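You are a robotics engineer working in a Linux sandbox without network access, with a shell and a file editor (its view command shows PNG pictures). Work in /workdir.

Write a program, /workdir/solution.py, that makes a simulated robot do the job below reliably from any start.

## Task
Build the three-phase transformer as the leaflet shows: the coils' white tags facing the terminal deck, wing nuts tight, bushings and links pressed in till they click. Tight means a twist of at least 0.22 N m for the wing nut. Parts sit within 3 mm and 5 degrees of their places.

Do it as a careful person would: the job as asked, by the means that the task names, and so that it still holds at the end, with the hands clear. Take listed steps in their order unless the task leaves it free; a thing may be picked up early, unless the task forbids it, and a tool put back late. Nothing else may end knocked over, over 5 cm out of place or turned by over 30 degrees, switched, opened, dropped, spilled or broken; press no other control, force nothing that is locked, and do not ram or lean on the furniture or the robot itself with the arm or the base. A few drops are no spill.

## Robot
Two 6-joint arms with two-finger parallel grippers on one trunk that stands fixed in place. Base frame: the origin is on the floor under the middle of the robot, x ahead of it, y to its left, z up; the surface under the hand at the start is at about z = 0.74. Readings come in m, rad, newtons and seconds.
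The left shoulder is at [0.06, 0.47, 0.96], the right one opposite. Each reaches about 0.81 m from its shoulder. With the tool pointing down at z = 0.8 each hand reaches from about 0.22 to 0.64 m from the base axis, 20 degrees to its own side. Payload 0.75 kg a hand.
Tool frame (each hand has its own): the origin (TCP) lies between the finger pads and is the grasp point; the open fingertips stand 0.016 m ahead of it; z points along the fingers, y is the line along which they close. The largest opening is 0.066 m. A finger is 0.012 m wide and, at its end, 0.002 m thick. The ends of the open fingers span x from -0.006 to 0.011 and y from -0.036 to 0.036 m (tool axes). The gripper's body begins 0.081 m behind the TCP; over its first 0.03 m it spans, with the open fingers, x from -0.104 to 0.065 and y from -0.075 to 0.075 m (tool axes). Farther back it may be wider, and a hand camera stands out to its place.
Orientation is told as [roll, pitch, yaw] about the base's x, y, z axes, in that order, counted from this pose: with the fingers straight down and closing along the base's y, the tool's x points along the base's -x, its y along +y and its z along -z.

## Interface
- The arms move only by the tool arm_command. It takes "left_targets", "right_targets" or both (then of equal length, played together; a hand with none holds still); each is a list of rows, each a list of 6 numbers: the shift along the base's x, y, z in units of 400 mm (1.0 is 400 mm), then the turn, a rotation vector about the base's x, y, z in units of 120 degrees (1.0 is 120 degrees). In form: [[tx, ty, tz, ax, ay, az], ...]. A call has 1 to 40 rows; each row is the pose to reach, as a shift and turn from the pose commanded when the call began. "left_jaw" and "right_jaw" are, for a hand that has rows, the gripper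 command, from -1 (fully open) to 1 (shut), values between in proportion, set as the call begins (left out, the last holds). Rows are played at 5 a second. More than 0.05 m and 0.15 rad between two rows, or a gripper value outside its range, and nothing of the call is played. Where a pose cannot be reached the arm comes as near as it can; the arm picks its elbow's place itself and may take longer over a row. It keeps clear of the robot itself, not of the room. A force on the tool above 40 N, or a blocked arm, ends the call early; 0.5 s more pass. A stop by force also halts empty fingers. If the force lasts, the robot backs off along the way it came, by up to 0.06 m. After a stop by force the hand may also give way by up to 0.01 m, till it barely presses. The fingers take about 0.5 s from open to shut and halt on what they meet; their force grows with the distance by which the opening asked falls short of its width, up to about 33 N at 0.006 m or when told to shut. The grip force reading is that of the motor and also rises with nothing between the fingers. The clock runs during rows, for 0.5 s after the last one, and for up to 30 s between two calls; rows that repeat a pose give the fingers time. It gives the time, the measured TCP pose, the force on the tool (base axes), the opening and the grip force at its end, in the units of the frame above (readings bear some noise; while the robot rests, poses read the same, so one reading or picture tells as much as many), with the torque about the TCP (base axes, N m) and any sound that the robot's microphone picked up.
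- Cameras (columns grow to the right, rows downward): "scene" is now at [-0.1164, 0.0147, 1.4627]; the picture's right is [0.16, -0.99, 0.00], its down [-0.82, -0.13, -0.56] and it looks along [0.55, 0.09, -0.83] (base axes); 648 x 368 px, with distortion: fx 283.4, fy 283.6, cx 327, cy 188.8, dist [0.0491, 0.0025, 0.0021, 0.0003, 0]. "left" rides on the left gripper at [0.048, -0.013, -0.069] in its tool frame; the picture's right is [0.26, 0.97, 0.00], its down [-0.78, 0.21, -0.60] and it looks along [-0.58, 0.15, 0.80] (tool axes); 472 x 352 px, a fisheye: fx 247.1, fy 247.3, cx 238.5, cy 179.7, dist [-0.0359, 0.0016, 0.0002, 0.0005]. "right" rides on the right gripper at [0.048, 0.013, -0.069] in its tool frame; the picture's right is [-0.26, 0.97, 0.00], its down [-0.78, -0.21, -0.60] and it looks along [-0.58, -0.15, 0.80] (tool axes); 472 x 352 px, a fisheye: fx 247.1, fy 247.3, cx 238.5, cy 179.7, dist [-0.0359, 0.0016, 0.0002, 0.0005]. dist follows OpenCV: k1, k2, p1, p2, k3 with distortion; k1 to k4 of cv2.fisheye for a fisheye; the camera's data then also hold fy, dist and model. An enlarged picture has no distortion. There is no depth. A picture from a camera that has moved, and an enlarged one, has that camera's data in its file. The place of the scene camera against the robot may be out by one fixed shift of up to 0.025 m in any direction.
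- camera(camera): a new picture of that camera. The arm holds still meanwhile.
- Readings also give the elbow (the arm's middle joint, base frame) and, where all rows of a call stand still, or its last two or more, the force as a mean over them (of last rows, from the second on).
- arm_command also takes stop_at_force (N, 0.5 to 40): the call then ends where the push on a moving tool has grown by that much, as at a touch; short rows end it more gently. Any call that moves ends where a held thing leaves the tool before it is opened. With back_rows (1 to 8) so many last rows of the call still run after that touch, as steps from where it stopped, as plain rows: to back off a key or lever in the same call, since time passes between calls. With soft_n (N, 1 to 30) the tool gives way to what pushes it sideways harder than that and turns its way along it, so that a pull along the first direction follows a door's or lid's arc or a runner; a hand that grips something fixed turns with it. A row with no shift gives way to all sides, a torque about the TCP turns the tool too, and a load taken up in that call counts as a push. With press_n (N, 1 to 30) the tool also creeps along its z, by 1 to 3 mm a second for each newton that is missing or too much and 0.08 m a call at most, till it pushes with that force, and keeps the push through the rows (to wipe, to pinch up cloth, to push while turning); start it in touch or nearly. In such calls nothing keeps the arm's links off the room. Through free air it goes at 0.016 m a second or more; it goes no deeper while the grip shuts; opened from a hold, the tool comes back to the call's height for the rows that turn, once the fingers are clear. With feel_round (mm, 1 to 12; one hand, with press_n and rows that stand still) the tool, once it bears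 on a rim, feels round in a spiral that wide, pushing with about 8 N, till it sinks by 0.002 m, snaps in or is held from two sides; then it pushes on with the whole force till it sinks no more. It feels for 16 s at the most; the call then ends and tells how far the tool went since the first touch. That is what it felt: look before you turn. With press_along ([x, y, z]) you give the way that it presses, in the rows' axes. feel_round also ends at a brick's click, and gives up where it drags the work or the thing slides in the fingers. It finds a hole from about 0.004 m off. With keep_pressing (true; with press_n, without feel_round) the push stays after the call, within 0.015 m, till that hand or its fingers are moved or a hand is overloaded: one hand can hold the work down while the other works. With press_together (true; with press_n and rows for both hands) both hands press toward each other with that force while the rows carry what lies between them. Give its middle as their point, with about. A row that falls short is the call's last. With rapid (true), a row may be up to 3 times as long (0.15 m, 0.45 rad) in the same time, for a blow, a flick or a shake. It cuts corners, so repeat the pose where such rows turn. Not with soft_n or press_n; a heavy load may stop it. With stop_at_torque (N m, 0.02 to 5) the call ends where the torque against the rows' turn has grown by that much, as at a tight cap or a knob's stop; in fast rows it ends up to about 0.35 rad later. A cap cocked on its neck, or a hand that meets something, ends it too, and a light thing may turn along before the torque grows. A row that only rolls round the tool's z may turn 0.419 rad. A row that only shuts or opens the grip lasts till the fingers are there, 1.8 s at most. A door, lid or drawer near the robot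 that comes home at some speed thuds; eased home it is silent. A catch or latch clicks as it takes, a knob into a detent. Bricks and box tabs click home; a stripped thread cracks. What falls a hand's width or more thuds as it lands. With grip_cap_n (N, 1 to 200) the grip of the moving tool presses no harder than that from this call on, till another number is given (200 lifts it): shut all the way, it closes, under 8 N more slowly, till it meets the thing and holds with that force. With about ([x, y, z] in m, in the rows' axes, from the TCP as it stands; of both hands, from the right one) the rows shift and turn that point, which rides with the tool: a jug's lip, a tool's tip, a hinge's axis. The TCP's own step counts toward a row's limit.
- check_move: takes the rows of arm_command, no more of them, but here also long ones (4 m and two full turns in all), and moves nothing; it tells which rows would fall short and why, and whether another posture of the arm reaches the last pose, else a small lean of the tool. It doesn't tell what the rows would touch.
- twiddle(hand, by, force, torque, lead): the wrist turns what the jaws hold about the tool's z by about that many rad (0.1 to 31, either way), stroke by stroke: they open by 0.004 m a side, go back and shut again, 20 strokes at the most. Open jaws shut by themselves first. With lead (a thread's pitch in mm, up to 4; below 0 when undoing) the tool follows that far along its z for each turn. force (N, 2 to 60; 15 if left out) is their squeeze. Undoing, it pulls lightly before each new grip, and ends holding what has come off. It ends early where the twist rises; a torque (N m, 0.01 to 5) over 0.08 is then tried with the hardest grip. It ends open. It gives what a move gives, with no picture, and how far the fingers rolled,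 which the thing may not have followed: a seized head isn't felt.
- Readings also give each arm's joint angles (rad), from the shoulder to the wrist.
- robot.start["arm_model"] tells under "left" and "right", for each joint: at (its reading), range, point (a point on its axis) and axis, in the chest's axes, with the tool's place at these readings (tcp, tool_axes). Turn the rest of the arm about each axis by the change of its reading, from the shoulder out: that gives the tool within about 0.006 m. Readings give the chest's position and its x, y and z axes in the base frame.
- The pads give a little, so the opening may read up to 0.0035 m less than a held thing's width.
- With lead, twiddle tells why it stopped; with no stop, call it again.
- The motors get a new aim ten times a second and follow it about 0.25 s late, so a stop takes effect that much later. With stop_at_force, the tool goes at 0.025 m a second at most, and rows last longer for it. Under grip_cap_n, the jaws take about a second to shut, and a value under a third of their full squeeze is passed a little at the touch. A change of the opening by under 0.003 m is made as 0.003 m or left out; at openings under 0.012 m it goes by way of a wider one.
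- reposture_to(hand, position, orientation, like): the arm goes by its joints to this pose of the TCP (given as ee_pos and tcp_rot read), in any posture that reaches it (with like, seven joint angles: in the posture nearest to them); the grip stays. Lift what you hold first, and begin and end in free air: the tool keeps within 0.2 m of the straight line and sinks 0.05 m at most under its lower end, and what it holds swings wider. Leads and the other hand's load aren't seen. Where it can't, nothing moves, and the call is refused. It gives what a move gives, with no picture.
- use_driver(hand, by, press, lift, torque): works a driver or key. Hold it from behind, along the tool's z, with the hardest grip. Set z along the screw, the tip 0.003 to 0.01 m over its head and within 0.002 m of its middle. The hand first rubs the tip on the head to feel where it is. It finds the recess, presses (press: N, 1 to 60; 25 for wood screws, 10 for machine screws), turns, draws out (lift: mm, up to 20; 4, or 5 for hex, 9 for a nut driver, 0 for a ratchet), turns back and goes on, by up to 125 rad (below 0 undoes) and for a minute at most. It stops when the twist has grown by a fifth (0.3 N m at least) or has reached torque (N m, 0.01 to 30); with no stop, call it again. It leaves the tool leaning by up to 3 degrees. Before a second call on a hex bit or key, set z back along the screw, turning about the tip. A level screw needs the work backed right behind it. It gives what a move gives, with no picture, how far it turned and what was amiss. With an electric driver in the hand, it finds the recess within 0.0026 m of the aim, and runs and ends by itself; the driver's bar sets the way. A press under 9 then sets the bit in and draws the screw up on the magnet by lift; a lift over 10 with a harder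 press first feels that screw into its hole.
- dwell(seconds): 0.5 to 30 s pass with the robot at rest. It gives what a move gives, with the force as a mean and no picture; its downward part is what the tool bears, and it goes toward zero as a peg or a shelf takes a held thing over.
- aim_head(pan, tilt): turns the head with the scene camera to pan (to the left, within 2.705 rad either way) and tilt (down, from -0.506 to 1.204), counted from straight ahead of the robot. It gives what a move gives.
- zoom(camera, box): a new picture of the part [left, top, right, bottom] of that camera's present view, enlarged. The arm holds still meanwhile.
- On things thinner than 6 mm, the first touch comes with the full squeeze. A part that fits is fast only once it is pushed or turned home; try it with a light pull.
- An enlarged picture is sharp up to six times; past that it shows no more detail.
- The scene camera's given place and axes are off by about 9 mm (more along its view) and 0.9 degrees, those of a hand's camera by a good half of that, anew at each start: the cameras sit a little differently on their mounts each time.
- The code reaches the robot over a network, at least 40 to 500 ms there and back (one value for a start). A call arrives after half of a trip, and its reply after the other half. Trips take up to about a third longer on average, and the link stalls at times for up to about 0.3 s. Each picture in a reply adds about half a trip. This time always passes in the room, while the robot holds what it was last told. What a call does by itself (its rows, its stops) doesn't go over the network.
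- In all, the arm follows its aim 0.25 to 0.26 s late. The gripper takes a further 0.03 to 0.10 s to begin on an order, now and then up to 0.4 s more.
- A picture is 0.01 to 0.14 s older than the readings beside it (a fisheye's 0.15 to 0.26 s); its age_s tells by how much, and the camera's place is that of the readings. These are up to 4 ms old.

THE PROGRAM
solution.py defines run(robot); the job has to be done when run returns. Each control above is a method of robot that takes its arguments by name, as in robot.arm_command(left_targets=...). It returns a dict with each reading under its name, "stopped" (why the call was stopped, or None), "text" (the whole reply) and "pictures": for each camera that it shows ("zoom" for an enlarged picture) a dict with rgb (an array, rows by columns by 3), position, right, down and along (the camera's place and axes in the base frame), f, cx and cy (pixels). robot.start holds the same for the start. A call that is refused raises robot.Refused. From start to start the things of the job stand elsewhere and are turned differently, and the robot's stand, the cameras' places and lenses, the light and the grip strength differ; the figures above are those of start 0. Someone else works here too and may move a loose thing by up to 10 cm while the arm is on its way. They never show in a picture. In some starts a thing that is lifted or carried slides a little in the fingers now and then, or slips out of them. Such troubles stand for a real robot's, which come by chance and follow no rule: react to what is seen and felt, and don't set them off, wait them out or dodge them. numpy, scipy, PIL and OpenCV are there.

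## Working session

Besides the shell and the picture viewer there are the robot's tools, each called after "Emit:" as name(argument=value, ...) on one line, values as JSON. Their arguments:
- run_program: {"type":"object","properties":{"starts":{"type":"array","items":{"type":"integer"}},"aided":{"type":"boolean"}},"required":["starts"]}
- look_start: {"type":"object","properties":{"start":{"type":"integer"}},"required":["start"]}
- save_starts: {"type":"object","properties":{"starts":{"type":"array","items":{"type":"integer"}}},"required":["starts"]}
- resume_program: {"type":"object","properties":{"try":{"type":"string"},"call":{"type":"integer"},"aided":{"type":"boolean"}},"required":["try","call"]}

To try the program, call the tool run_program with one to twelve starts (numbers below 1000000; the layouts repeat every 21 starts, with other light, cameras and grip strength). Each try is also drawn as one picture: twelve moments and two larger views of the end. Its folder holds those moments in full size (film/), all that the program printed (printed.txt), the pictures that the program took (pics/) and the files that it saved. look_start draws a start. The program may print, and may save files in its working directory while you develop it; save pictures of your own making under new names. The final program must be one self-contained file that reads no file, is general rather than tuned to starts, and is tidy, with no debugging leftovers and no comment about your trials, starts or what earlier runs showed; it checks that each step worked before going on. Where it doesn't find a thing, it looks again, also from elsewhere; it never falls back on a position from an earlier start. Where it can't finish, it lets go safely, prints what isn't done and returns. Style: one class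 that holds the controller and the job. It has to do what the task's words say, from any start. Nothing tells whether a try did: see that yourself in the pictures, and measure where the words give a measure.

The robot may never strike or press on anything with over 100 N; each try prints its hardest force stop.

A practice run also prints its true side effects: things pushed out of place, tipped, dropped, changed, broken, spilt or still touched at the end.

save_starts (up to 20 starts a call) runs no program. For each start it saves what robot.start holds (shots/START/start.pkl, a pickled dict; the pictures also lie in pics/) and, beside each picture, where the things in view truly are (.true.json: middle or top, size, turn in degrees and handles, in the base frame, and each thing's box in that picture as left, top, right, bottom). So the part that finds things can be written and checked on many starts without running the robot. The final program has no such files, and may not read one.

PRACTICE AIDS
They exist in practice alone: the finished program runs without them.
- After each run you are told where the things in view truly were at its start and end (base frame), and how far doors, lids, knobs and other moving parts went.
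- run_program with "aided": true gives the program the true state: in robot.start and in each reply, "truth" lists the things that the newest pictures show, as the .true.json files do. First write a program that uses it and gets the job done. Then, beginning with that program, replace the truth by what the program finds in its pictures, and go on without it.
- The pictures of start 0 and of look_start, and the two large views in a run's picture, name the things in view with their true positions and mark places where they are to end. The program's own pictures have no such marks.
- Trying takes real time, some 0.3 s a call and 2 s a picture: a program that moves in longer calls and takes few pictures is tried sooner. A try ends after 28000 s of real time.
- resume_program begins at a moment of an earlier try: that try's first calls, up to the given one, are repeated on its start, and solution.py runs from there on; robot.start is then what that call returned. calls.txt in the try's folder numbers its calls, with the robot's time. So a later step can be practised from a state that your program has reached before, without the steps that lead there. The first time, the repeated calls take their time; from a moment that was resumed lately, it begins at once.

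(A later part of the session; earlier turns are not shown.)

```bash
cd /workdir && cat src/handling.py src/job.py
```

```text
    # ------------------------------------------------------------ picking up

    def sight_part(self, arm, part, radius):
        """Fit a loose part to a picture from the hand."""
        body, others = SHAPES[part.kind], self.blockers(part)
        view = self.hand_view(arm, middle_of(part) + (body.reach * 0.7 + radius) * CUBE)
        return max((fit_part([view], part.kind, start, part.where, belief((8, 8, 2), (2, 2, 15)), others,
                             (16, 12, 8, 6, 4, 3)) for start in (slide(view, body, part.where, radius, others)[0], part.where)),
                   key=lambda fit: fit.score)

    def sight_load(self, arm):
        """Find how the held part sits in the fingers; False if the pictures don't show it there."""
        kind, body = arm.held.kind, SHAPES[arm.held.kind]
        frame = apply(self.tool(arm) @ arm.grip, body.middle + (body.corners - body.middle) * 1.3)
        views = [self.hand_view(arm, frame)] + ([self.scene_view(frame)] if kind == "yoke" else [])
        tool, others = self.tool(arm), [(fingers_shape(round(arm.opening / MM)), self.tool(arm), 0.0007)]
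        expected, prior = tool @ arm.grip, belief((4, 1, 4), (2, 10, 2), tool[:3, :3])
        starts = [expected] + [slide(view, body, expected, 0.008, others)[0] for view in views]
        for widely in (False, True):
            found = max((fit_part(views, kind, start, expected, prior, others, (20, 14, 10, 7, 5, 4, 3)) for start in starts),
                        key=lambda fit: fit.score)
            if found.score > (0.4 if widely else 0.55):
                arm.grip = inverse(tool) @ found.where
                return True
            swung = [nudged(expected, np.r_[0, 0, 0, angle * tool[:3, 1]], apply(tool, 0.008 * Z))
                     for angle in (-0.5, -0.25, 0.25, 0.5)]
            starts = [found.where] + [slide(views[0], body, where, 0.008, others)[0] for where in swung]
        return False

    def open_from(self, arm, tool, width, part):
        """Open the fingers wider than the width, by as much as the things round this tool pose leave room for."""
        spare = self.room(arm, solve_arm(arm.hand, tool), min(width + 0.008, WIDEST), self.things(part), 0.008)[0]
        self.set_jaws(arm, min(width + 0.008 + max(spare, 0), WIDEST))

    def hoist(self, arm, height):
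        """Raise the tool by that much."""
        top = self.tool(arm)[2, 3] + height
        for _ in range(3):
            if self.tool(arm)[2, 3] < top - 0.006:
                self.glide(arm, pose((top - self.tool(arm)[2, 3]) * Z) @ self.tool(arm), 0.008)
        require(self.tool(arm)[2, 3] > top - 0.012, "the hand did not rise")

    def approach(self, move):
        """Bring the fingers to the part by sight; returns the tool's goal, or None if the plan does not fit how it lies."""
        arm, part, planned = move.arm, move.part, move.part.where
        middle = middle_of(part)
        require(self.travel(arm, solve_arm(arm.hand, move.take @ pose(-STAND_OFF * Z))), "no way to the part")
        for radius, back in ((0.015, 0.02), (0.004, 0.0)):
            found = self.sight_part(arm, part, radius)
            if found.score < (0.4 if back else 0.15):
                self.phantoms.append((part.kind, middle))
                self.forget(part)
                raise RuntimeError("the part is not where it was seen")
            part.where = found.where if found.score > 0.4 else part.where
            change = offset(part.where, planned, middle)
            if np.linalg.norm(change[:3]) > 0.008 or abs(change[5]) > 0.15:
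                return None
            goal = nudged(move.take, change * [1, 1, 1, 0, 0, 1], middle)
            require(self.glide(arm, goal @ pose(-back * Z), 0.008), "the hand was stopped on its way in")
        return goal

    def find_again(self, arm, part, expected):
        """Note where a part lies that the hand has just left."""
        part.where = expected
        found = self.sight_part(arm, part, 0.015)
        require(found.score > 0.4, "the part does not lie as it was left")
        part.where = found.where

    def slide_along(self, move):
        """Press the fingertips on a part's top and slide it over the table."""
        arm, force = move.arm, 6 + 1.3 * WEIGHTS.get(move.part.kind, 0.0)
        self.set_jaws(arm, move.width)
        goal = self.approach(move)
        if goal is None:
            return
        goal = pose(-0.002 * Z) @ goal
        self.glide(arm, goal, touching=True)
        steps = np.linspace(0, move.stroke, int(np.linalg.norm(move.stroke) / 0.004) + 2)
        path = list(solve_arm(arm.hand, pose(steps) @ goal))
        self.follow(arm, path[:1] * 3 + path, press=force, touching=True)
        self.follow(arm, [self.joints(arm)], press=0.01, touching=True)
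        moved = (self.tool(arm) - goal)[:3, 3] * [1, 1, 0]
        self.hoist(arm, 0.015)
        self.back_off(arm)
        self.find_again(arm, move.part, pose(moved) @ move.part.where)

    def pick(self, move):
        """Take and lift a part as planned; False if it lies otherwise than the plan thought."""
        arm, part, planned = move.arm, move.part, move.part.where
        middle = SHAPES[part.kind].middle
        self.open_from(arm, move.take, move.width + 2 * abs(move.aside), part)
        goal = self.approach(move)
        if goal is None:
            return False
        if np.linalg.norm((goal - self.tool(arm))[:3, 3]) > 0.003:
            self.glide(arm, goal, touching=True)
        grip, wanted = inverse(self.tool(arm)) @ part.where, inverse(move.take @ pose(-move.aside * Y)) @ planned
        grip[1, 3] += (apply(wanted, middle) - apply(grip, middle))[1]
        self.set_jaws(arm, 0.0)
        slack = 0.005 if move.grip is None else 0.0
        require(max(move.width - 0.0045 - slack, 0.002) < arm.opening < move.width + 0.003 + slack, "the grip is not sound")
        arm.held, arm.grip = part, grip
        if not self.threaded(part):
            self.hoist(arm, self.lift_for(part))
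        part.perch = None
        require(self.sight_load(arm) or move.release is None, "the part does not sit right in the fingers")
        return True

    # ------------------------------------------------------------ setting down

    @staticmethod
    def tool_for(arm, where, tool, copies):
        """The tool pose near the given one that brings the held part to this pose, or to one that looks the same."""
        twist = (inverse(where) @ tool @ arm.grip)[:2, :2]
        yaw, step = np.arctan2(twist[1, 0] - twist[0, 1], np.trace(twist)), 2 * np.pi / len(copies)
        yaw = yaw if len(copies) > 2 else np.round(yaw / step) * step
        return where @ pose(rotation=spin(2, yaw)) @ inverse(arm.grip)

    def let_go(self, arm):
        """Open the fingers and draw back along them."""
        part, tool = arm.held, self.tool(arm)
        part.where, arm.held = tool @ arm.grip, None
        self.open_from(arm, tool, arm.opening + 0.002, part)
        self.back_off(arm)

    def back_off(self, arm):
        return any(self.glide(arm, self.tool(arm) @ pose(-share * STAND_OFF * Z), 0.008) for share in (1, 0.6))

    def set_down(self, move):
        """Put the held part on the table where the plan wants it."""
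        arm, part = move.arm, move.part
        goal = self.tool_for(arm, move.end, move.put, KIT[part.kind].copies)
        if np.isinf(self.crowding(arm, self.things(part), pose(0.003 * Z) @ goal, move.width)):
            goal = move.put
        hover, now = solve_arm(arm.hand, pose(LIFT * Z) @ goal), self.joints(arm)
        if hover[1] < now[1] and self.overtaxed(arm, now, 0.3):
            hover = shoulder_held(arm.hand, hover, now[1])
        require(self.travel(arm, hover), "no way to the free place")
        self.sight_load(arm)
        lowest = apply(goal @ arm.grip, SHAPES[part.kind].corners)[:, 2].min() - TABLE
        goal = pose(-min(lowest, self.room(arm, solve_arm(arm.hand, goal), arm.opening, [], 0.001)[1] + 0.001) * Z) @ goal
        self.glide(arm, pose(0.006 * Z) @ goal)
        self.glide(arm, pose(-0.001 * Z) @ goal, 0.003, touching=True)
        strayed = (self.tool(arm) - goal)[:3, 3] * [1, 1, 0]
        self.let_go(arm)
        self.find_again(arm, part, pose(strayed) @ move.end)

    def put_away(self, arm):
        """Get rid of what the hand holds by putting it on a free place, upright or the way it hangs."""
        part = arm.held
        part.where = self.tool(arm) @ arm.grip
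        move = SimpleNamespace(part=part, arm=arm, take=self.tool(arm), width=arm.opening, aside=0.0)
        ups = [spin(2, yaw) @ up for up in KIT[part.kind].ups for yaw in np.arange(24) * np.pi / 12
               if yaw == 0 or part.kind in TURNED or np.isclose(yaw, np.pi)]
        ups.sort(key=lambda up: -up @ part.where[2, :3])
        lies = [resting(part.kind, up, Z, 0.0) for up in ups[:3]]
        require(any(self.choose_spot(move, lie) for lie in lies + [part.where]), "no room to put the part down")
        self.set_down(move)

    def lower(self, arm):
        """Bring what the hand holds straight down on whatever lies under it, and let it go there."""
        tool, things, load = self.tool(arm), self.things(), apply(arm.grip, skin_of(arm.held.kind))
        for depth in np.arange(0, 0.4, 0.003):
            below = solve_arm(arm.hand, pose(-depth * Z) @ tool)
            if min(self.room(arm, below, arm.opening, things, 0.001, load)) < -0.002:
                break
        self.glide(arm, pose(-depth * Z) @ tool, 0.006, touching=True)
        self.let_go(arm)
    # ------------------------------------------------------------ the job

    def inspect(self, place, part=None):
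        """Look at a seat from the head and note the part that is on it; True if that part is well in its place."""
        kind, body, home = place.kind, SHAPES[place.kind], self.base @ place.where
        for arm in self.arms:
            self.park(arm)
        view = self.scene_view(apply(home, body.middle) + (body.reach + 0.02) * CUBE + place.rise / 2 * Z)
        others, prior = self.blockers(part), belief((0.8, 0.8, 4), (3, 3, 15))
        starts = [pose(height * Z, spin(2, yaw)) for height in np.arange(0, place.rise + 0.003, 0.005)
                  for yaw in (np.arange(6) * np.pi / 6 if kind == "nut" else [0])]
        fits = [fit_part([view], kind, home @ start, home @ start, prior, others, (8, 6, 4, 3, 3)) for start in starts]
        found = max(fits, key=lambda fit: fit.score - 0.05 * ((fit.where - home)[2, 3] > 0.003))
        self.forget(part)
        if found.score < 0.45:
            return False
        error = offset(found.where, home, apply(home, body.middle))
        well = (np.linalg.norm(error[:3]) < 0.0025 and np.arccos(min(found.where[2, 2], 1)) < np.radians(4)
                and (len(place.copies) > 2 or abs(error[5]) < np.radians(3.8)) and (kind not in COILS or found.tag > 0.3))
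        self.parts.append(SimpleNamespace(kind=kind, where=found.where, perch=place,
                                          seat=place if well and place.fast else None))
        return well and place.fast

    def carry_out(self, move, place=None):
        """Make a planned move, with the other arm out of the way; True if it ends on the seat."""
        for arm in self.arms:
            require(arm is move.arm or self.park(arm), "the other arm is in the way")
        if move.stroke is not None:
            self.slide_along(move)
            return False
        if not self.pick(move):
            return False
        if move.release is None:
            self.set_down(move)
            return False
        try:
            {"nut": self.start_nut, "bushing": self.press_in, "link": self.press_in}.get(place.kind, self.slip_on)(move, place)
        finally:
            part = move.part
            if move.arm.held and np.linalg.norm((self.tool(move.arm) @ move.arm.grip - move.end)[:2, 3]) < 0.02:
                part.where, part.perch = self.tool(move.arm) @ move.arm.grip, place
                self.hoist(move.arm, self.lift_for(part))
                part.perch = None
        if place.kind == "nut":
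            move.part.perch = place
            self.run_down(move.part, place)
        return True

    def recover(self, place):
        """After a step has failed: empty the hands, and look again where everything is."""
        for arm in self.arms:
            for attempt in (self.put_away, self.put_away, self.lower):
                with suppress(RuntimeError):
                    if arm.held:
                        attempt(arm)
            if not self.parked(arm):
                self.open_from(arm, self.tool(arm), arm.opening, None)
                self.back_off(arm)
        self.survey()
        perched = [part for part in self.loose() if part.perch is place]
        if place and (perched or self.missing(place.kind)):
            self.inspect(place, *perched)

    def fill(self, place):
        """Bring a part to this seat and make it fast there, trying again in other ways if need be."""
        for _ in range(20):
            move = None
            try:
                if not self.loose(place.kind):
                    self.survey()
                    self.search([place.kind])
                move = self.next_move(place)
                require(move, "no part is within reach")
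                if self.carry_out(move, place):
                    require(self.inspect(place, move.part), "the part does not sit right")
            except RuntimeError as trouble:
                print(f"{place.kind}: {trouble}")
                if move and move.grip is not None:
                    self.doubts[move.part.kind][move.grip] += 1.0
                self.recover(place)
            if any(part.seat is place for part in self.parts):
                return
        raise RuntimeError(f"a {place.kind} could not be fitted")

    def clear_base(self):
        """Move the parts to roomier places that would be hard to take once the build has grown."""
        for _ in range(12):
            hemmed = [part for part in self.loose() if part.kind != "rest" and self.hemmed_in(part)]
            move = next(filter(None, map(self.plan_shift, hemmed)), None)
            if move is None:
                return
            try:
                self.carry_out(move)
            except RuntimeError as trouble:
                print(f"{move.part.kind}: {trouble}")
                self.recover(None)

    def build(self):
        try:
            require(self.calibrate(), "the base was not found")
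            self.survey()
            self.search([kind for kind in KIT if kind != "rest"])
            self.clear_base()
            for place in self.seats:
                self.fill(place)
        except (RuntimeError, self.robot.Refused) as trouble:
            print(f"Stopped: {trouble}")
        for arm in self.arms:
            self.park(arm)
        left = [place.kind for place in self.open_seats()]
        print(f"Not done: {', '.join(left)}" if left else "The transformer is built.")
```

```bash
cd /workdir && cat src/mounting.py src/survey.py
```

```text
    # ------------------------------------------------------------ putting parts on the base

    def sight_seat(self, arm, place):
        """The base's pose as the hand's camera sees it round this seat."""
        middle = apply(self.base @ place.where, (0, 0, place.mouth / 2 - 0.015))
        view = self.hand_view(arm, middle + 0.38 * np.linalg.norm(middle - (self.tool(arm) @ arm.lens)[:3, 3]) * CUBE)
        found = refine([view], BASE, self.base, self.base, belief(1.5, 0.5), self.blockers(BASE), (12, 9, 6, 4, 3, 3))
        return found.where if found.score > 0.4 and found.support > 25 else self.base

    def height(self, arm, goal):
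        return self.tool(arm)[2, 3] - goal[2, 3]

    def press(self, arm, goal, forces, floor=-1.0):
        """Bear down over the goal with these forces in turn; True once the part snaps or sinks below the floor."""
        aim, heard = goal.copy(), len(self.sounds)
        for force in forces:
            aim[:2, 3] += np.clip(0.5 * (goal - self.tool(arm))[:2, 3], -0.0006, 0.0006)
            aim[2, 3] = self.tool(arm)[2, 3]
            stopped = self.follow(arm, [solve_arm(arm.hand, aim)], press=force, touching=True, rest=2)
            home = self.height(arm, goal) < floor or any("snap" in s or "click" in s for s in self.sounds[heard:])
            if home or stopped:
                break
        for share in (0.5, 0.01):
            self.follow(arm, [self.joints(arm)], press=share * force, touching=True, rest=0)
        return home

    def thread(self, move, place, depth):
        """Get the held part that deep into the mouth of its seat; returns the tool's pose with the part fully home."""
        arm, way = move.arm, move.release.where
        put = pose(-move.release.gap * Z) @ move.put
        goal = self.tool_for(arm, self.base @ way, put, place.copies)
        if self.height(arm, goal) < place.mouth and np.linalg.norm((goal - self.tool(arm))[:2, 3]) < 0.012:
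            return goal
        heavy = self.overtaxed(arm, solve_arm(arm.hand, pose(place.rise * Z) @ goal), 0.3)
        inward = unit((SHOULDER[arm.hand] - goal[:3, 3]) * [1, 1, 0]) * heavy
        hover = pose((place.rise + HOVER) * Z + 0.007 * inward) @ goal
        require(self.travel(arm, solve_arm(arm.hand, hover)), "no way to the seat")
        if heavy or place.rise > place.mouth:
            require(self.sight_load(arm), "the part does not sit right in the fingers")
            goal = self.tool_for(arm, self.base @ way, put, place.copies)
        for attempt in range(9):
            self.glide(arm, pose((place.mouth + 0.007) * Z + 0.002 * inward) @ goal, 0.006)
            require(self.sight_load(arm), "the part does not sit right in the fingers")
            goal = self.tool_for(arm, self.sight_seat(arm, place) @ way, put, place.copies)
            aside = pose(spin(2, 2.4 * attempt) @ X * 0.0007 * np.sqrt(max(attempt - 1, 0)))
            for _ in range(3):
                require(self.glide(arm, pose((place.mouth + 0.003) * Z) @ aside @ goal, 0.005), "the seat is out of reach")
                if np.linalg.norm((aside @ goal - self.tool(arm))[:2, 3]) < 0.0009:
                    break
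            self.glide(arm, pose((place.mouth - depth - 0.002) * Z) @ aside @ goal, 0.003, touching=True)
            floor = place.mouth - depth
            if self.height(arm, goal) < floor or self.press(arm, aside @ goal, (3, 6), floor):
                return goal
        raise RuntimeError("the part does not go in")

    def slip_on(self, move, place):
        """Lower a ring, a coil or the yoke onto the limbs as far as the hand can go, and let it go."""
        arm, gap = move.arm, move.release.gap
        goal = self.thread(move, place, min(0.005, place.mouth - gap - 0.002))
        self.glide(arm, pose((gap + 0.001) * Z) @ goal, 0.005, touching=True)
        floor = min(gap + 0.005, place.mouth - 0.003)
        require(self.height(arm, goal) < floor or self.press(arm, goal, (3, 6), floor)
                or self.height(arm, goal) < place.mouth - 0.01, "the part does not slide down")
        self.let_go(arm)

    def press_in(self, move, place):
        """Press a bushing or a link home till it clicks, and let it go."""
        heard = len(self.sounds)
        goal = self.thread(move, place, 0.003)
        if not any("snap" in sound for sound in self.sounds[heard:]):
            self.press(move.arm, goal, np.arange(4, 30, 3))
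        self.let_go(move.arm)
        place.fast = "snap" in "".join(self.sounds[heard:]).split("pop")[-1]

    # ------------------------------------------------------------ wing nuts

    def swing(self, arm, tool, pivot, angle):
        """Tool poses that turn this one about the upright through the pivot by the angle, or as far as the arm can."""
        tools, things = [tool], self.things()
        while (len(tools) - 1) * 0.07 < abs(angle):
            ahead = nudged(tools[-1], np.r_[0, 0, 0, 0, 0, np.sign(angle) * 0.07], pivot)
            step = np.abs(solve_arm(arm.hand, ahead) - solve_arm(arm.hand, tools[-1])).max()
            if (awkwardness(arm.hand, np.array([ahead, pose(0.025 * Z) @ ahead])).max() > 1.2 or step > 0.4
                    or self.room(arm, solve_arm(arm.hand, ahead), 0.046, things, 0.002)[0] < 0):
                break
            tools.append(ahead)
        return tools

    def start_nut(self, move, place):
        """Set a wing nut on its stud and give it a first turn."""
        arm, pivot = move.arm, (self.base @ place.where)[:3, 3]
        move.put = self.swing(arm, pose(0.005 * Z) @ move.put, pivot, 0.7)[-1]
        goal = self.thread(move, place, 0.002)
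        start = pose((self.height(arm, goal) - 0.002) * Z) @ goal
        self.follow(arm, list(solve_arm(arm.hand, np.array(self.swing(arm, start, pivot, -1.6)))), touching=True)
        self.let_go(arm)

    def best_stroke(self, nut, pivot):
        """The arm, headings and postures of the longest clockwise stroke of the fingers round a nut."""
        things, offers = self.things(nut), []
        for arm, tilt, rise, flip in product(self.arms, np.radians(np.arange(30, 60, 5)), (0, 0.4), (0, np.pi)):
            radial = np.arctan2(*(pivot - SHOULDER[arm.hand])[1::-1])
            turns = np.radians(np.arange(78, -79, -6))
            tools = (pose(pivot + 0.015 * Z, aimed(radial + turns, np.minimum(tilt + rise * np.abs(turns), 1.25))
                          @ spin(2, flip)) @ pose((-0.0025, 0, -0.004)))
            q = solve_arm(arm.hand, tools)
            costs = awkwardness(arm.hand, tools, 0.06)
            good = np.isfinite(costs) & (q[:, 2] - ELBOW_SET > 0.38)
            for i in np.nonzero(good)[0]:
                good[i] = self.room(arm, q[i], 0.048, things, 0.002)[0] > 0
            joined = good[1:] & good[:-1] & (np.abs(np.diff(q, axis=0)).max(1) < 0.6)
            run = max(np.split(np.arange(len(turns)), np.nonzero(~joined)[0] + 1), key=len)
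            if len(run) > 3:
                offers.append((min(len(run), 22) - 3 * costs[run].mean() - 8 * rise - 2 * tilt - flip, arm,
                               radial + turns[run], q[run]))
        require(offers, "the nut is out of reach")
        return max(offers, key=lambda offer: offer[0])[1:]

    def sight_nut(self, arm, nut):
        """Find the turn and the height of a nut on its stud; True if the hand's camera shows it."""
        view, others = self.hand_view(arm, middle_of(nut) + 0.022 * CUBE), self.blockers(nut)
        starts = [nut.where @ pose(rotation=spin(2, yaw)) for yaw in np.arange(8) * np.pi / 8]
        found = max((fit_part([view], "nut", start, start, belief((1, 1, 2), (1, 1, 20)), others, (24, 16, 10, 6, 4, 3))
                     for start in starts), key=lambda fit: fit.score)
        if found.score > 0.4:
            nut.where = found.where
        return found.score > 0.4

    def twist(self, arm):
        """The twist with which the hand turns what it grips clockwise."""
        return arm.torque[2]

    def stroke(self, arm, postures):
        """Grip the nut and turn it through these postures, or till it is tight; returns the greatest twist."""
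        self.set_jaws(arm, 0.0)
        most, fine = self.twist(arm), [q for a, b in zip(postures, postures[1:]) for q in ((a + b) / 2, b)]
        if most < 0.2:
            self.follow(arm, list(postures), touching=True, stop_at_torque=0.25)
            most = self.twist(arm)
        reached = np.argmin(np.linalg.norm(np.array(fine) - self.joints(arm), axis=1))
        for q in fine[reached + 1:]:
            if most >= TIGHT or self.follow(arm, [q], touching=True, rest=2):
                break
            most = max(most, self.twist(arm))
        self.set_jaws(arm, 0.048)
        return most

    def run_down(self, nut, place):
        """Turn a nut that sits on its stud down, stroke by stroke, till it is tight."""
        home = self.base @ place.where
        arm, headings, postures = self.best_stroke(nut, home[:3, 3])
        for other in self.arms:
            require(other is arm or self.park(other), "the other arm is in the way")
        at = len(postures) // 2
        self.set_jaws(arm, 0.048)
        tool = chain(arm.hand, postures[at])[0]
        require(self.travel(arm, solve_arm(arm.hand, pose(0.025 * Z) @ tool)) and self.glide(arm, tool, 0.008), "no way to the nut")
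        turned, lost = 0.0, 0
        while turned < 22 * np.pi and not place.fast:
            lost = 0 if self.sight_nut(arm, nut) else lost + 1
            require(lost < 3, "the nut is not on its stud")
            wings = wrap(2 * (np.arctan2(nut.where[1, 0], nut.where[0, 0]) - headings)) / 2
            first = np.argmin((wings[:-3] > -1.25) & (wings[:-3] < -0.35))
            at = np.argmin(np.linalg.norm(postures - self.joints(arm), axis=1))
            self.follow(arm, list(postures[np.linspace(at, first, abs(at - first) + 1).round().astype(int)]))
            twist = self.stroke(arm, postures[first:])
            turned += max(headings[first] - headings[-1], 1.0)
            place.fast = twist > TIGHT - 0.05 and self.sight_nut(arm, nut) and (nut.where - home)[2, 3] < 0.0015
        self.glide(arm, pose(0.025 * Z) @ self.tool(arm), 0.008)
        require(place.fast, "the nut does not come tight")
    # ------------------------------------------------------------ surveying the table

    def find_base(self):
        """Look for the base from the head, in several directions if need be."""
        for pan in (0.0, 0.25, -0.25):
            self.call("aim_head", pan=pan, tilt=0.9)
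            self.lenses = dict(self.lenses, scene=self.call("camera", camera="scene")["pictures"]["scene"])
            view = self.scene_view(np.array(list(product((0.36, 0.8), pan + np.array([-0.38, 0.38]), (TABLE, 0.85)))))
            eye, fits = view.where[:3, 3], []
            tries = [slide(view, BASE, pose((x, pan + y, TABLE)), 0.035)
                     for x, y in product(np.arange(0.44, 0.75, 0.06), np.arange(-0.27, 0.28, 0.06))]
            for where, _ in sorted(tries, key=lambda entry: -entry[1])[:5]:
                where = pose(eye + (where[:3, 3] - eye) * (TABLE - eye[2]) / (where[2, 3] - eye[2]))
                fits.append(refine([view], BASE, where, where, belief((30, 30, 1), (0.5, 0.5, 15)), (), (6, 5, 4, 3, 3)))
            best = max(fits, key=lambda fit: fit.support)
            if best.score > 0.55 and best.support > 150:
                self.base = pose((*best.where[:2, 3], TABLE), spin(2, turn_of(best.where)[2]))
                return True
        return False

    def calibrate(self):
        """Learn where the base stands and how far the arms' and the cameras' readings are out."""
        if not (all(self.park(arm) for arm in self.arms) and self.find_base()):
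            return False
        self.fixtures = [PLATFORM, (LEAFLET, self.base), (CLUTTER, pose())]
        for arm in self.arms:
            if not any(self.calibrate_lens(arm) > 0.6 for _ in range(3)):
                return False
        for arm in self.arms:
            if not (any(self.calibrate_arm(arm) for _ in range(3)) and self.park(arm)):
                return False
        self.fixtures = [PLATFORM, (LEAFLET, self.base)]
        view, where = self.scene_view(apply(self.base, BASE.corners * 1.4)), self.base
        for radius in (0.05, 0.012):
            where = slide(view, BASE, where, radius)[0]
        found = refine([view], BASE, where, where, belief(20, 0.9), (), (10, 8, 6, 4, 3, 3))
        self.scene_fix = self.base @ inverse(found.where)
        return found.score > 0.5

    def loose(self, kind=None):
        held = [arm.held for arm in self.arms]
        return [p for p in self.parts if p.seat is None and kind in (None, p.kind) and not any(p is h for h in held)]

    def missing(self, kind):
        return KIT[kind].count - sum(part.kind == kind for part in self.parts)

    def forget(self, part):
        self.parts = [p for p in self.parts if p is not part]

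    def gather(self, views):
        """Add the parts that these views show and that are not known yet."""
        for usual, kind in product((True, False), KIT):
            if self.missing(kind):
                others = self.blockers() + [(*fixture, 0.0) for fixture in self.fixtures if fixture[0] is not CLUTTER]
                false = [where for name, where in self.phantoms if name == kind]
                for fit in seek(views, kind, self.missing(kind) + len(false), self.top, others,
                                KIT[kind].ups[:1] if usual else KIT[kind].ups):
                    if self.missing(kind) and sum(np.linalg.norm(middle_of(fit) - where) < 0.012 for where in false) < 2:
                        self.parts.append(SimpleNamespace(kind=kind, where=fit.where, perch=None, seat=None))

    def survey(self):
        """Look over the whole table from the head and bring the list of loose parts up to date."""
        for arm in self.arms:
            self.park(arm)
        views = [self.scene_view(np.array(list(product(xs, (y - 0.22, y + 0.22), (TABLE, TABLE + 0.06)))))
                 for xs in ((0.18, 0.52), (0.46, 0.82)) for y in (-0.51, -0.17, 0.17, 0.51)]
        if self.top is None:
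            self.top = table_top(views)
        for part in self.loose():
            body, others, middle = SHAPES[part.kind], self.blockers(part), middle_of(part)
            view = max(views, key=lambda v: (v.size / 2 - np.abs(project(v, middle)[0] - v.size / 2)).min())
            found = refine([view], body, part.where, part.where, belief(3, 3), others, (6, 4, 3, 3))
            if found.score < 0.45 and found.count > 0.4 * len(outline(view, body, part.where).index):
                self.forget(part)
        self.gather(views)

    def search(self, kinds):
        """Look from the hands, behind the base first, till no part of these kinds is missing."""
        points = [apply(self.base, (0.075, y, 0)) for y in (-0.07, 0.07)]
        points += [np.array([x, y, TABLE]) for y in (-0.17, -0.44, 0.17, 0.44) for x in (0.62, 0.36)]
        known, self.fixtures = self.fixtures, self.fixtures + [(CLUTTER, pose())]
        for point in points:
            if not any(map(self.missing, kinds)):
                break
            arm, other = sorted(self.arms, key=lambda arm: SIDE[arm.hand] * point[1])
            self.park(other)
            self.set_jaws(arm, WIDEST)
            postures = self.outlooks(arm, point, (-0.6, 0.7))
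            slants = [unit((chain(arm.hand, q)[0] @ arm.lens)[:3, 3] - point)[2] for q in postures]
            if slants and self.travel(arm, postures[np.argmax(slants)], 0.025):
                self.gather([self.hand_view(arm, point + CUBE * (0.14, 0.15, 0))])
        self.fixtures = known
```

```bash
cd /workdir && cat src/models.py src/finding.py
```

```text
# ---------------------------------------------------------------- the kit and the gripper

TABLE = 0.74
PITCH = 68.0
LIMB_FOOT, LIMB_TOP, STUD_TOP = 34.0, 112.0, 142.5
DECK, PIN_X, PIN_TOP, SOCKET_X, SOCKET_TOP = 22.0, -64.2, 35.2, -98.2, 31.5


def base_shape():
    pieces = [box((-119, 35), (-119, 119), (0, 12.4), "grey", seen=False),
              box((-114.8, -44.4), (-97.5, 97.5), (12.4, DECK), "brown", step=4),
              box((-12.7, 12.7), (-82, 82), (12, LIMB_FOOT - 1), "grey", seen=False)]
    for s in (-1, 1):
        pieces += [box(sorted((s * 12.5, s * 21.4)), (-97.7, 97.7), (12.4, LIMB_FOOT), "maroon", step=4),
                   rod(3, (LIMB_TOP, STUD_TOP), "steel", (0, s * PITCH), 0.8, 2)]
        pieces += [rod(10.85, (DECK, SOCKET_TOP), "blue", (SOCKET_X, s * y), 1.5, 2.5) for y in (22, 46.1)]
    for y, paint in ((PITCH, "yellow"), (0, "green"), (-PITCH, "red")):
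        pieces += [rod(12.75, (LIMB_FOOT - 1, LIMB_TOP), "grey", (0, y), 1.5),
                   rod(2.5, (DECK, PIN_TOP), "brass", (PIN_X, y), 1.2, 2),
                   box((-104.9, -90.8), (y - 8, y + 8), (DECK, DECK + 0.3), paint, step=2.5)]
    return shape(*pieces)


def tube(bore, radius, height, paint, lead, bands=()):
    wall = [(radius - 0.7, 0), (radius, 0.7), (radius, height - 0.7), (radius - 0.7, height)]
    stripes = [(radius, z, p) for low, high in bands for z, p in ((low, "copper"), (high, paint))]
    mouth = [(bore, lead), (bore + lead, 0)]
    before, after = mouth + wall[:2], wall[2:] + [(bore + lead, height), (bore, height - lead)] + mouth
    return lathe([(r, z, paint) for r, z in before] + stripes + [(r, z, paint) for r, z in after],
                 solids=[(bore, wall)], step=2.5)


def outer_coil(paint):
    return shape(tube(20.5, 29, 56, paint, 2, [(4, 13.8), (42.2, 52)]),
                 box((22.4, 30.1), (-7.1, 7.1), (11.8, 56.4), "white", step=1.2))


def nut_shape():
    boss = [(7.2, 0), (8, 0.8), (8, 11.4), (7.2, 12.2)]
    wing = [(5, 1.6), (14, 5), (18, 11), (18, 19), (15, 22), (10, 21), (5, 9.9)]
    return shape(lathe([(r, z, "brass") for r, z in [(0, 0)] + boss + [(0, 12.2)]], solids=[(0, boss)], step=1.2),
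                 *[hull([(s * x, y, z) for x, z in wing for y in (-2, 2)], "brass", step=1.2) for s in (-1, 1)])


def bushing_shape():
    foot = [(10.7, 0), (11.7, 1), (11.7, 13), (10.7, 14)]
    sheds = [[(8, z - 2), (12.8, z - 0.3), (12.8, z + 0.3), (8, z + 3)] for z in (16, 25.7, 35.6)]
    profile = [(r, z, "brass") for r, z in [(0, 0)] + foot[:3]]
    profile += [(r, z, "white") for r, z in foot[3:] + sum(sheds, [])[1:] + [(8, 42.8)]]
    profile += [(r, z, "brass") for r, z in [(5.9, 42.8), (5.9, 46.9), (2.9, 46.9), (2.9, 53), (0, 53)]]
    stretches = [foot, [(8, 14), (8, 42.8)], [(5.9, 42.8), (5.9, 46.9)], [(2.9, 46.9), (2.9, 53)]] + sheds
    return shape(lathe(profile, solids=[(0, s) for s in stretches], step=1.5))


def link_shape():
    pin = [(1.1, -8.0), (1.9, -6.4), (1.9, 0)]
    return shape(box((-18, 18), (-7.1, 7.1), (0, 26.2), "blue", 1.0, step=2),
                 *[lathe([(r, z, "brass") for r, z in [(0, -8.3)] + pin], (x, 0), 0.8, [(0, pin)]) for x in (-12, 12)])


def yoke_shape():
    return shape(box((-81, 81), (-12, 12), (0, 21), "grey", sharp=True),
                 *[box((x - 6.5, x + 6.5), (-6.5, 6.5), (20.9, 21.1), "white", step=2) for x in (-PITCH, PITCH)])


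def rest_shape():
    return shape(box((-52, 52), (-23, 23), (0, 4.5), "tan"),
                 *[box((x - 9, x + 9), (-14, 14), (4.5, 22), "tan", step=6) for x in (-27, 27)])


def finger_pieces(opening):
    tip = [(-2.5, 0, 16), (7.5, 0, 16), (-2.5, 1.67, 16), (7.5, 1.67, 16)]
    waist = [(-15.2, 3.44, -20), (17.5, 3.44, -20), (-15.2, 18, -20), (14.4, 18, -20)]
    root = [(x, y, z) for x, z in ((-26, -50), (24, -40), (-26, -81), (22, -81)) for y in (7, 31)]
    pieces = []
    for s in (-1, 1):
        end, rest = (np.array(c) * [1, s, 1] + [0, s * opening / MM / 2, 0] for c in (tip + waist, waist + root))
        pieces += [hull(end, "dark", step=1.5), hull(rest, "dark", seen=False)]
        pieces[-2].edges = pieces[-2].edges[pieces[-2].edges[:, 2] > -0.019]
    return pieces


def palm_pieces(hand):
    side = SIDE[hand]
    blocks = [((-20, 26), (-75, 75), (-111, -81)), ((-22, 26), (-18, 18), (-150, -111)),
              ((-104, -58), (-22, 22), (-128, -84)), ((-60, -20), (-14, 14), (-140, -108)),
              ((26, 50), (side * 8 - 7, side * 8 + 7), (-98, -80)), ((45, 65), (side * 15 - 9, side * 15 + 9), (-90, -70)),
              ((-24, 24), (-30, 30), (-220, -150))]
    return [box(*b, "dark", seen=False) for b in blocks]


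@cache
def fingers_shape(millimetres):
    return shape(*finger_pieces(millimetres * MM))


@cache
def gripper_skin(hand, millimetres):
    """Points on the gripper at that opening, and the room that each should keep from other things."""
    pieces = finger_pieces(millimetres * MM)
    groups = [(pieces[::2], 0.003, 0.001), (pieces[1::2], 0.007, 0.003), (palm_pieces(hand), 0.011, 0.005)]
    points = [skin([s for p in group for s in p.solids], spacing) for group, spacing, _ in groups]
    return np.vstack(points), np.concatenate([np.full(len(p), g[2]) for p, g in zip(points, groups)])


BASE = base_shape()
SHAPES = {"ring": shape(tube(13.55, 28, 11, "tan", 0.9)),
          "inner": shape(tube(13.4, 19.5, 64, "white", 2.3, [(4.5, 59.5)])),
          "yellow": outer_coil("yellow"), "green": outer_coil("green"), "red": outer_coil("red"),
          "yoke": yoke_shape(), "nut": nut_shape(), "bushing": bushing_shape(), "link": link_shape(),
          "rest": rest_shape()}
PLATFORM = (shape(box((-300, 170), (-700, 700), (700, 840), "dark", seen=False)), pose())
LEAFLET = shape(hull([(x, y, z) for x, z in ((125, 0), (255, 280), (320, 280), (320, 0)) for y in (-220, 220)], "white",
                     seen=False))
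CLUTTER = shape(box((150, 800), (-700, 700), (700, 810), "dark", seen=False))
# ---------------------------------------------------------------- finding things on the table

CELL = 0.002
MAP_X, MAP_Y = np.arange(0.16, 0.9, CELL), np.arange(-0.76, 0.76, CELL)


def resting(kind, up, place, yaw):
    """The pose of a part that lies on the table with its direction up on top and its middle over the place."""
    body = SHAPES[kind]
    tipped = spin(0, np.arccos(up[2])) if abs(up[2]) > 0.99 else turn(unit(np.cross(up, Z)) * np.arccos(up[2]))
    rotation = spin(2, yaw) @ tipped
    return pose((*(place[:2] - (rotation @ body.middle)[:2]), TABLE - (body.corners @ up).min()), rotation)


def grounded(kind, where):
    """This pose of a part, raised or lowered till it touches the table."""
    return pose((TABLE - apply(where, SHAPES[kind].corners)[:, 2].min()) * Z) @ where


def cells_of(points):
    """The cells of the table's map under these points."""
    cells = ((points[..., :2] - (MAP_X[0], MAP_Y[0])) / CELL).round()
    return np.clip(cells, 0, (len(MAP_X) - 1, len(MAP_Y) - 1)).astype(np.int32)


def middle_of(part):
    return apply(part.where, SHAPES[part.kind].middle)


def covered(view, others):
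    """A mask of what these things cover in the view."""
    mask = np.zeros(view.rgb.shape[:2], np.float32)
    for body, where, _ in others:
        for solid in body.solids:
            pixels, depth = project(view, apply(where, solid))
            if depth.min() > 0.01:
                cv2.fillConvexPoly(mask, cv2.convexHull(pixels.round().astype(np.int32)), 1.0)
    return cv2.dilate(mask, np.ones((5, 5)))


def table_map(views, height, others):
    """The views' colours, seen from above at that height over the table, and which view shows each cell (or -1)."""
    cells = np.stack(np.meshgrid(MAP_X, MAP_Y, [TABLE + height], indexing="ij"), -1)[:, :, 0]
    colours, source, best = np.zeros(cells.shape, np.float32), np.full(cells.shape[:2], -1), np.zeros(cells.shape[:2])
    for i, view in enumerate(views):
        pixels, depth = project(view, cells)
        inside = np.minimum(pixels, view.size - 1 - pixels).min(-1) * depth / view.f * (depth > 0.03)
        better = (inside > best) & (sample(covered(view, others), pixels) == 0)
        colours[better], source[better] = sample(smoothed(view, 0.7), pixels)[better], i
        best[better] = inside[better]
    return colours, source


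def bare_table(colours, source):
    return likeness(tint(colours), PAINTS.index("table")) * (source >= 0)


def table_top(views):
    """A mask of the map's cells that belong to the table."""
    bare = cv2.blur(bare_table(*table_map(views, 0.0, ())), (5, 5)) > 0.4
    _, labels = cv2.connectedComponents(cv2.erode(bare.astype(np.uint8), np.ones((5, 5))))
    middle = np.bincount(labels[(labels > 0) & (np.abs(MAP_Y) < 0.4)], minlength=2)
    cells = np.argwhere(np.isin(labels, np.nonzero(middle > 0.1 * middle.max())[0]))
    return cv2.fillConvexPoly(np.zeros(bare.shape, np.uint8), cv2.convexHull(cells[:, ::-1].astype(np.int32)), 1)


def blots(views, kind, top, others):
    """Places on the table's top where the views show much of the kind's paint, each with the view that shows it."""
    body, paint = SHAPES[kind], KIT[kind].paint
    colours, source = table_map(views, np.ptp(body.corners @ KIT[kind].ups[0]) * 0.6, others)
    alike, bare, light = likeness(tint(colours), paint) * (source >= 0) * top, bare_table(colours, source), colours.max(-1)
    shade = light / (cv2.blur(bare * light, (61, 61)) / (cv2.blur(bare, (61, 61)) + 1e-4) + 1e-4)
    alike *= {"white": np.clip((shade - 0.8) * 3, 0, 1), "grey": np.clip((1.1 - shade) * 5, 0, 1)}.get(PAINTS[paint], 1)
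    spread = np.sort(np.ptp(body.corners, axis=0))[1] / CELL
    near, wide = (cv2.GaussianBlur(alike, (0, 0), share * spread) for share in (0.35, 1.2))
    strength = near - 0.7 * wide
    rows, columns = np.nonzero((strength >= cv2.dilate(strength, np.ones((15, 15)))) & (strength > 0.04))
    source = cv2.dilate(source.astype(np.int16), np.ones((21, 21))) * (source < 0) + source * (source >= 0)
    return [(np.array([MAP_X[rows[i]], MAP_Y[columns[i]]]), views[source[rows[i], columns[i]]])
            for i in np.argsort(-strength[rows, columns])]


def tag_turn(view, body, where, others):
    """The turn about a coil's axis that brings its tag to where the view shows white, and how clearly it does."""
    angles = np.arange(180) * np.pi / 90
    profile = np.array([(r, 0, 56.3) for r in (24, 25.5, 27)] + [(29.4, 0, z) for z in (50, 45, 40, 18, 14)]) * MM
    points, normals = (np.einsum("aij,pj->api", where[:3, :3] @ spin(2, angles), rows).reshape(-1, 3)
                       for rows in (profile, np.array([Z] * 3 + [X] * 5)))
    points += where[:3, 3]
    pixels, facing = project(view, points)[0], (unit(view.where[:3, 3] - points) * normals).sum(1)
    seen = ((pixels > 1) & (pixels < view.size - 2)).all(1) & (facing > 0.15)
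    for blocker, place, grow in [(body, where, -0.0012)] + list(others):
        seen &= ~hidden(view.where[:3, 3], points, blocker, place, grow)
    colours = sample(smoothed(view, 0.7), pixels.reshape(180, -1, 2))
    white, seen = likeness(tint(colours), PAINTS.index("white")), seen.reshape(180, -1) * 1.0

    def around(values, half):
        return sum(np.roll(values, shift, 0) for shift in range(-half, half + 1))

    on, count = around(white * seen, 7), around(seen, 7)
    beside, rest = around(white * seen, 16) - on, around(seen, 16) - count
    gain = ((on - count * beside / np.maximum(rest, 1)) * (rest > 3)).sum(1) / np.sqrt(15 * count.sum(1) + 200)
    return wrap(angles[np.argmax(gain)]), gain.max()


def fit_part(views, kind, start, expected, prior, others, reaches):
    """Fit a part to the views; a turned part is not let spin, except that a coil follows its tag."""
    body, axis = SHAPES[kind], np.r_[0, 0, 0, expected[:3, 2]]
    fit = refine(views, body, start, expected, prior + np.outer(axis, axis) * 1e5 * (kind in TURNED), others, reaches)
    angle, tag = tag_turn(views[0], body, fit.where, others) if kind in COILS else (0, 0)
    if tag > 0.3:
        spun = pose(rotation=spin(2, angle))
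        other = refine(views, body, fit.where @ spun, expected @ spun, prior + np.outer(axis, axis) * 1e3, others,
                       reaches[-4:])
        fit = other if other.score > fit.score - 0.04 else fit
    fit.kind, fit.tag = kind, tag
    return fit


def match(view, kind, place, ups, others, radius):
    """The best fit to the view of a part of this kind that lies within radius of the place."""
    body, eye, tries = SHAPES[kind], view.where[:3, 3], []
    for up in ups:
        copies = 1 if abs(up[2]) < 0.99 else 24 if kind in TURNED else 2
        for yaw in np.arange(0, 2 * np.pi / copies - 0.01, np.pi / 12 if body.reach < 0.055 else np.pi / 24):
            where = resting(kind, up, place, yaw)
            slid, strength = slide(view, body, where, radius, others)
            ray, middle = apply(slid, body.middle) - eye, apply(where, body.middle)
            tries.append((strength, pose(eye + ray * (middle - eye)[2] / ray[2] - middle) @ where))
    fits = []
    for _, where in sorted(tries, key=lambda entry: -entry[0])[:4]:
        fit = fit_part([view], kind, where, where, belief((15, 15, 3), (2, 2, 20)), others, (7, 5, 4, 3, 3))
        whole = len(outline(view, body, fit.where).index)
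        fit.merit = fit.support / (0.7 * fit.count + 0.3 * whole + 5)
        fits.append(fit)
    return max(fits, key=lambda fit: fit.merit)


def overlap(kind, where, things):
    """How deep a part at this pose would lie within these things."""
    points = apply(where, SHAPES[kind].corners * 0.9 + SHAPES[kind].middle * 0.1)
    return -clearance(points, np.zeros(len(points)), things, 0.001)


def seek(views, kind, count, top, others, ups):
    """Up to count parts of this kind that the views show beside the other things."""
    fits, radius = [], max(0.012, 0.5 * SHAPES[kind].reach)
    for place, view in blots(views, kind, top, others)[:count + 5]:
        fits.append(match(view, kind, place, ups, others, radius))
        if fits[-1].merit > 0.3 and radius > 0.02:
            fits.append(match(view, kind, middle_of(fits[-1]), ups, others, 0.012))
    found = []
    for fit in sorted(fits, key=lambda fit: -fit.merit):
        taken = list(others) + [(SHAPES[kind], part.where) for part in found]
        apart = all(np.linalg.norm(middle_of(fit) - middle_of(part)) > 0.015 for part in found)
        if fit.merit > 0.42 and len(found) < count and apart and overlap(kind, fit.where, taken) < 0.004:
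            found.append(fit)
    return found
```

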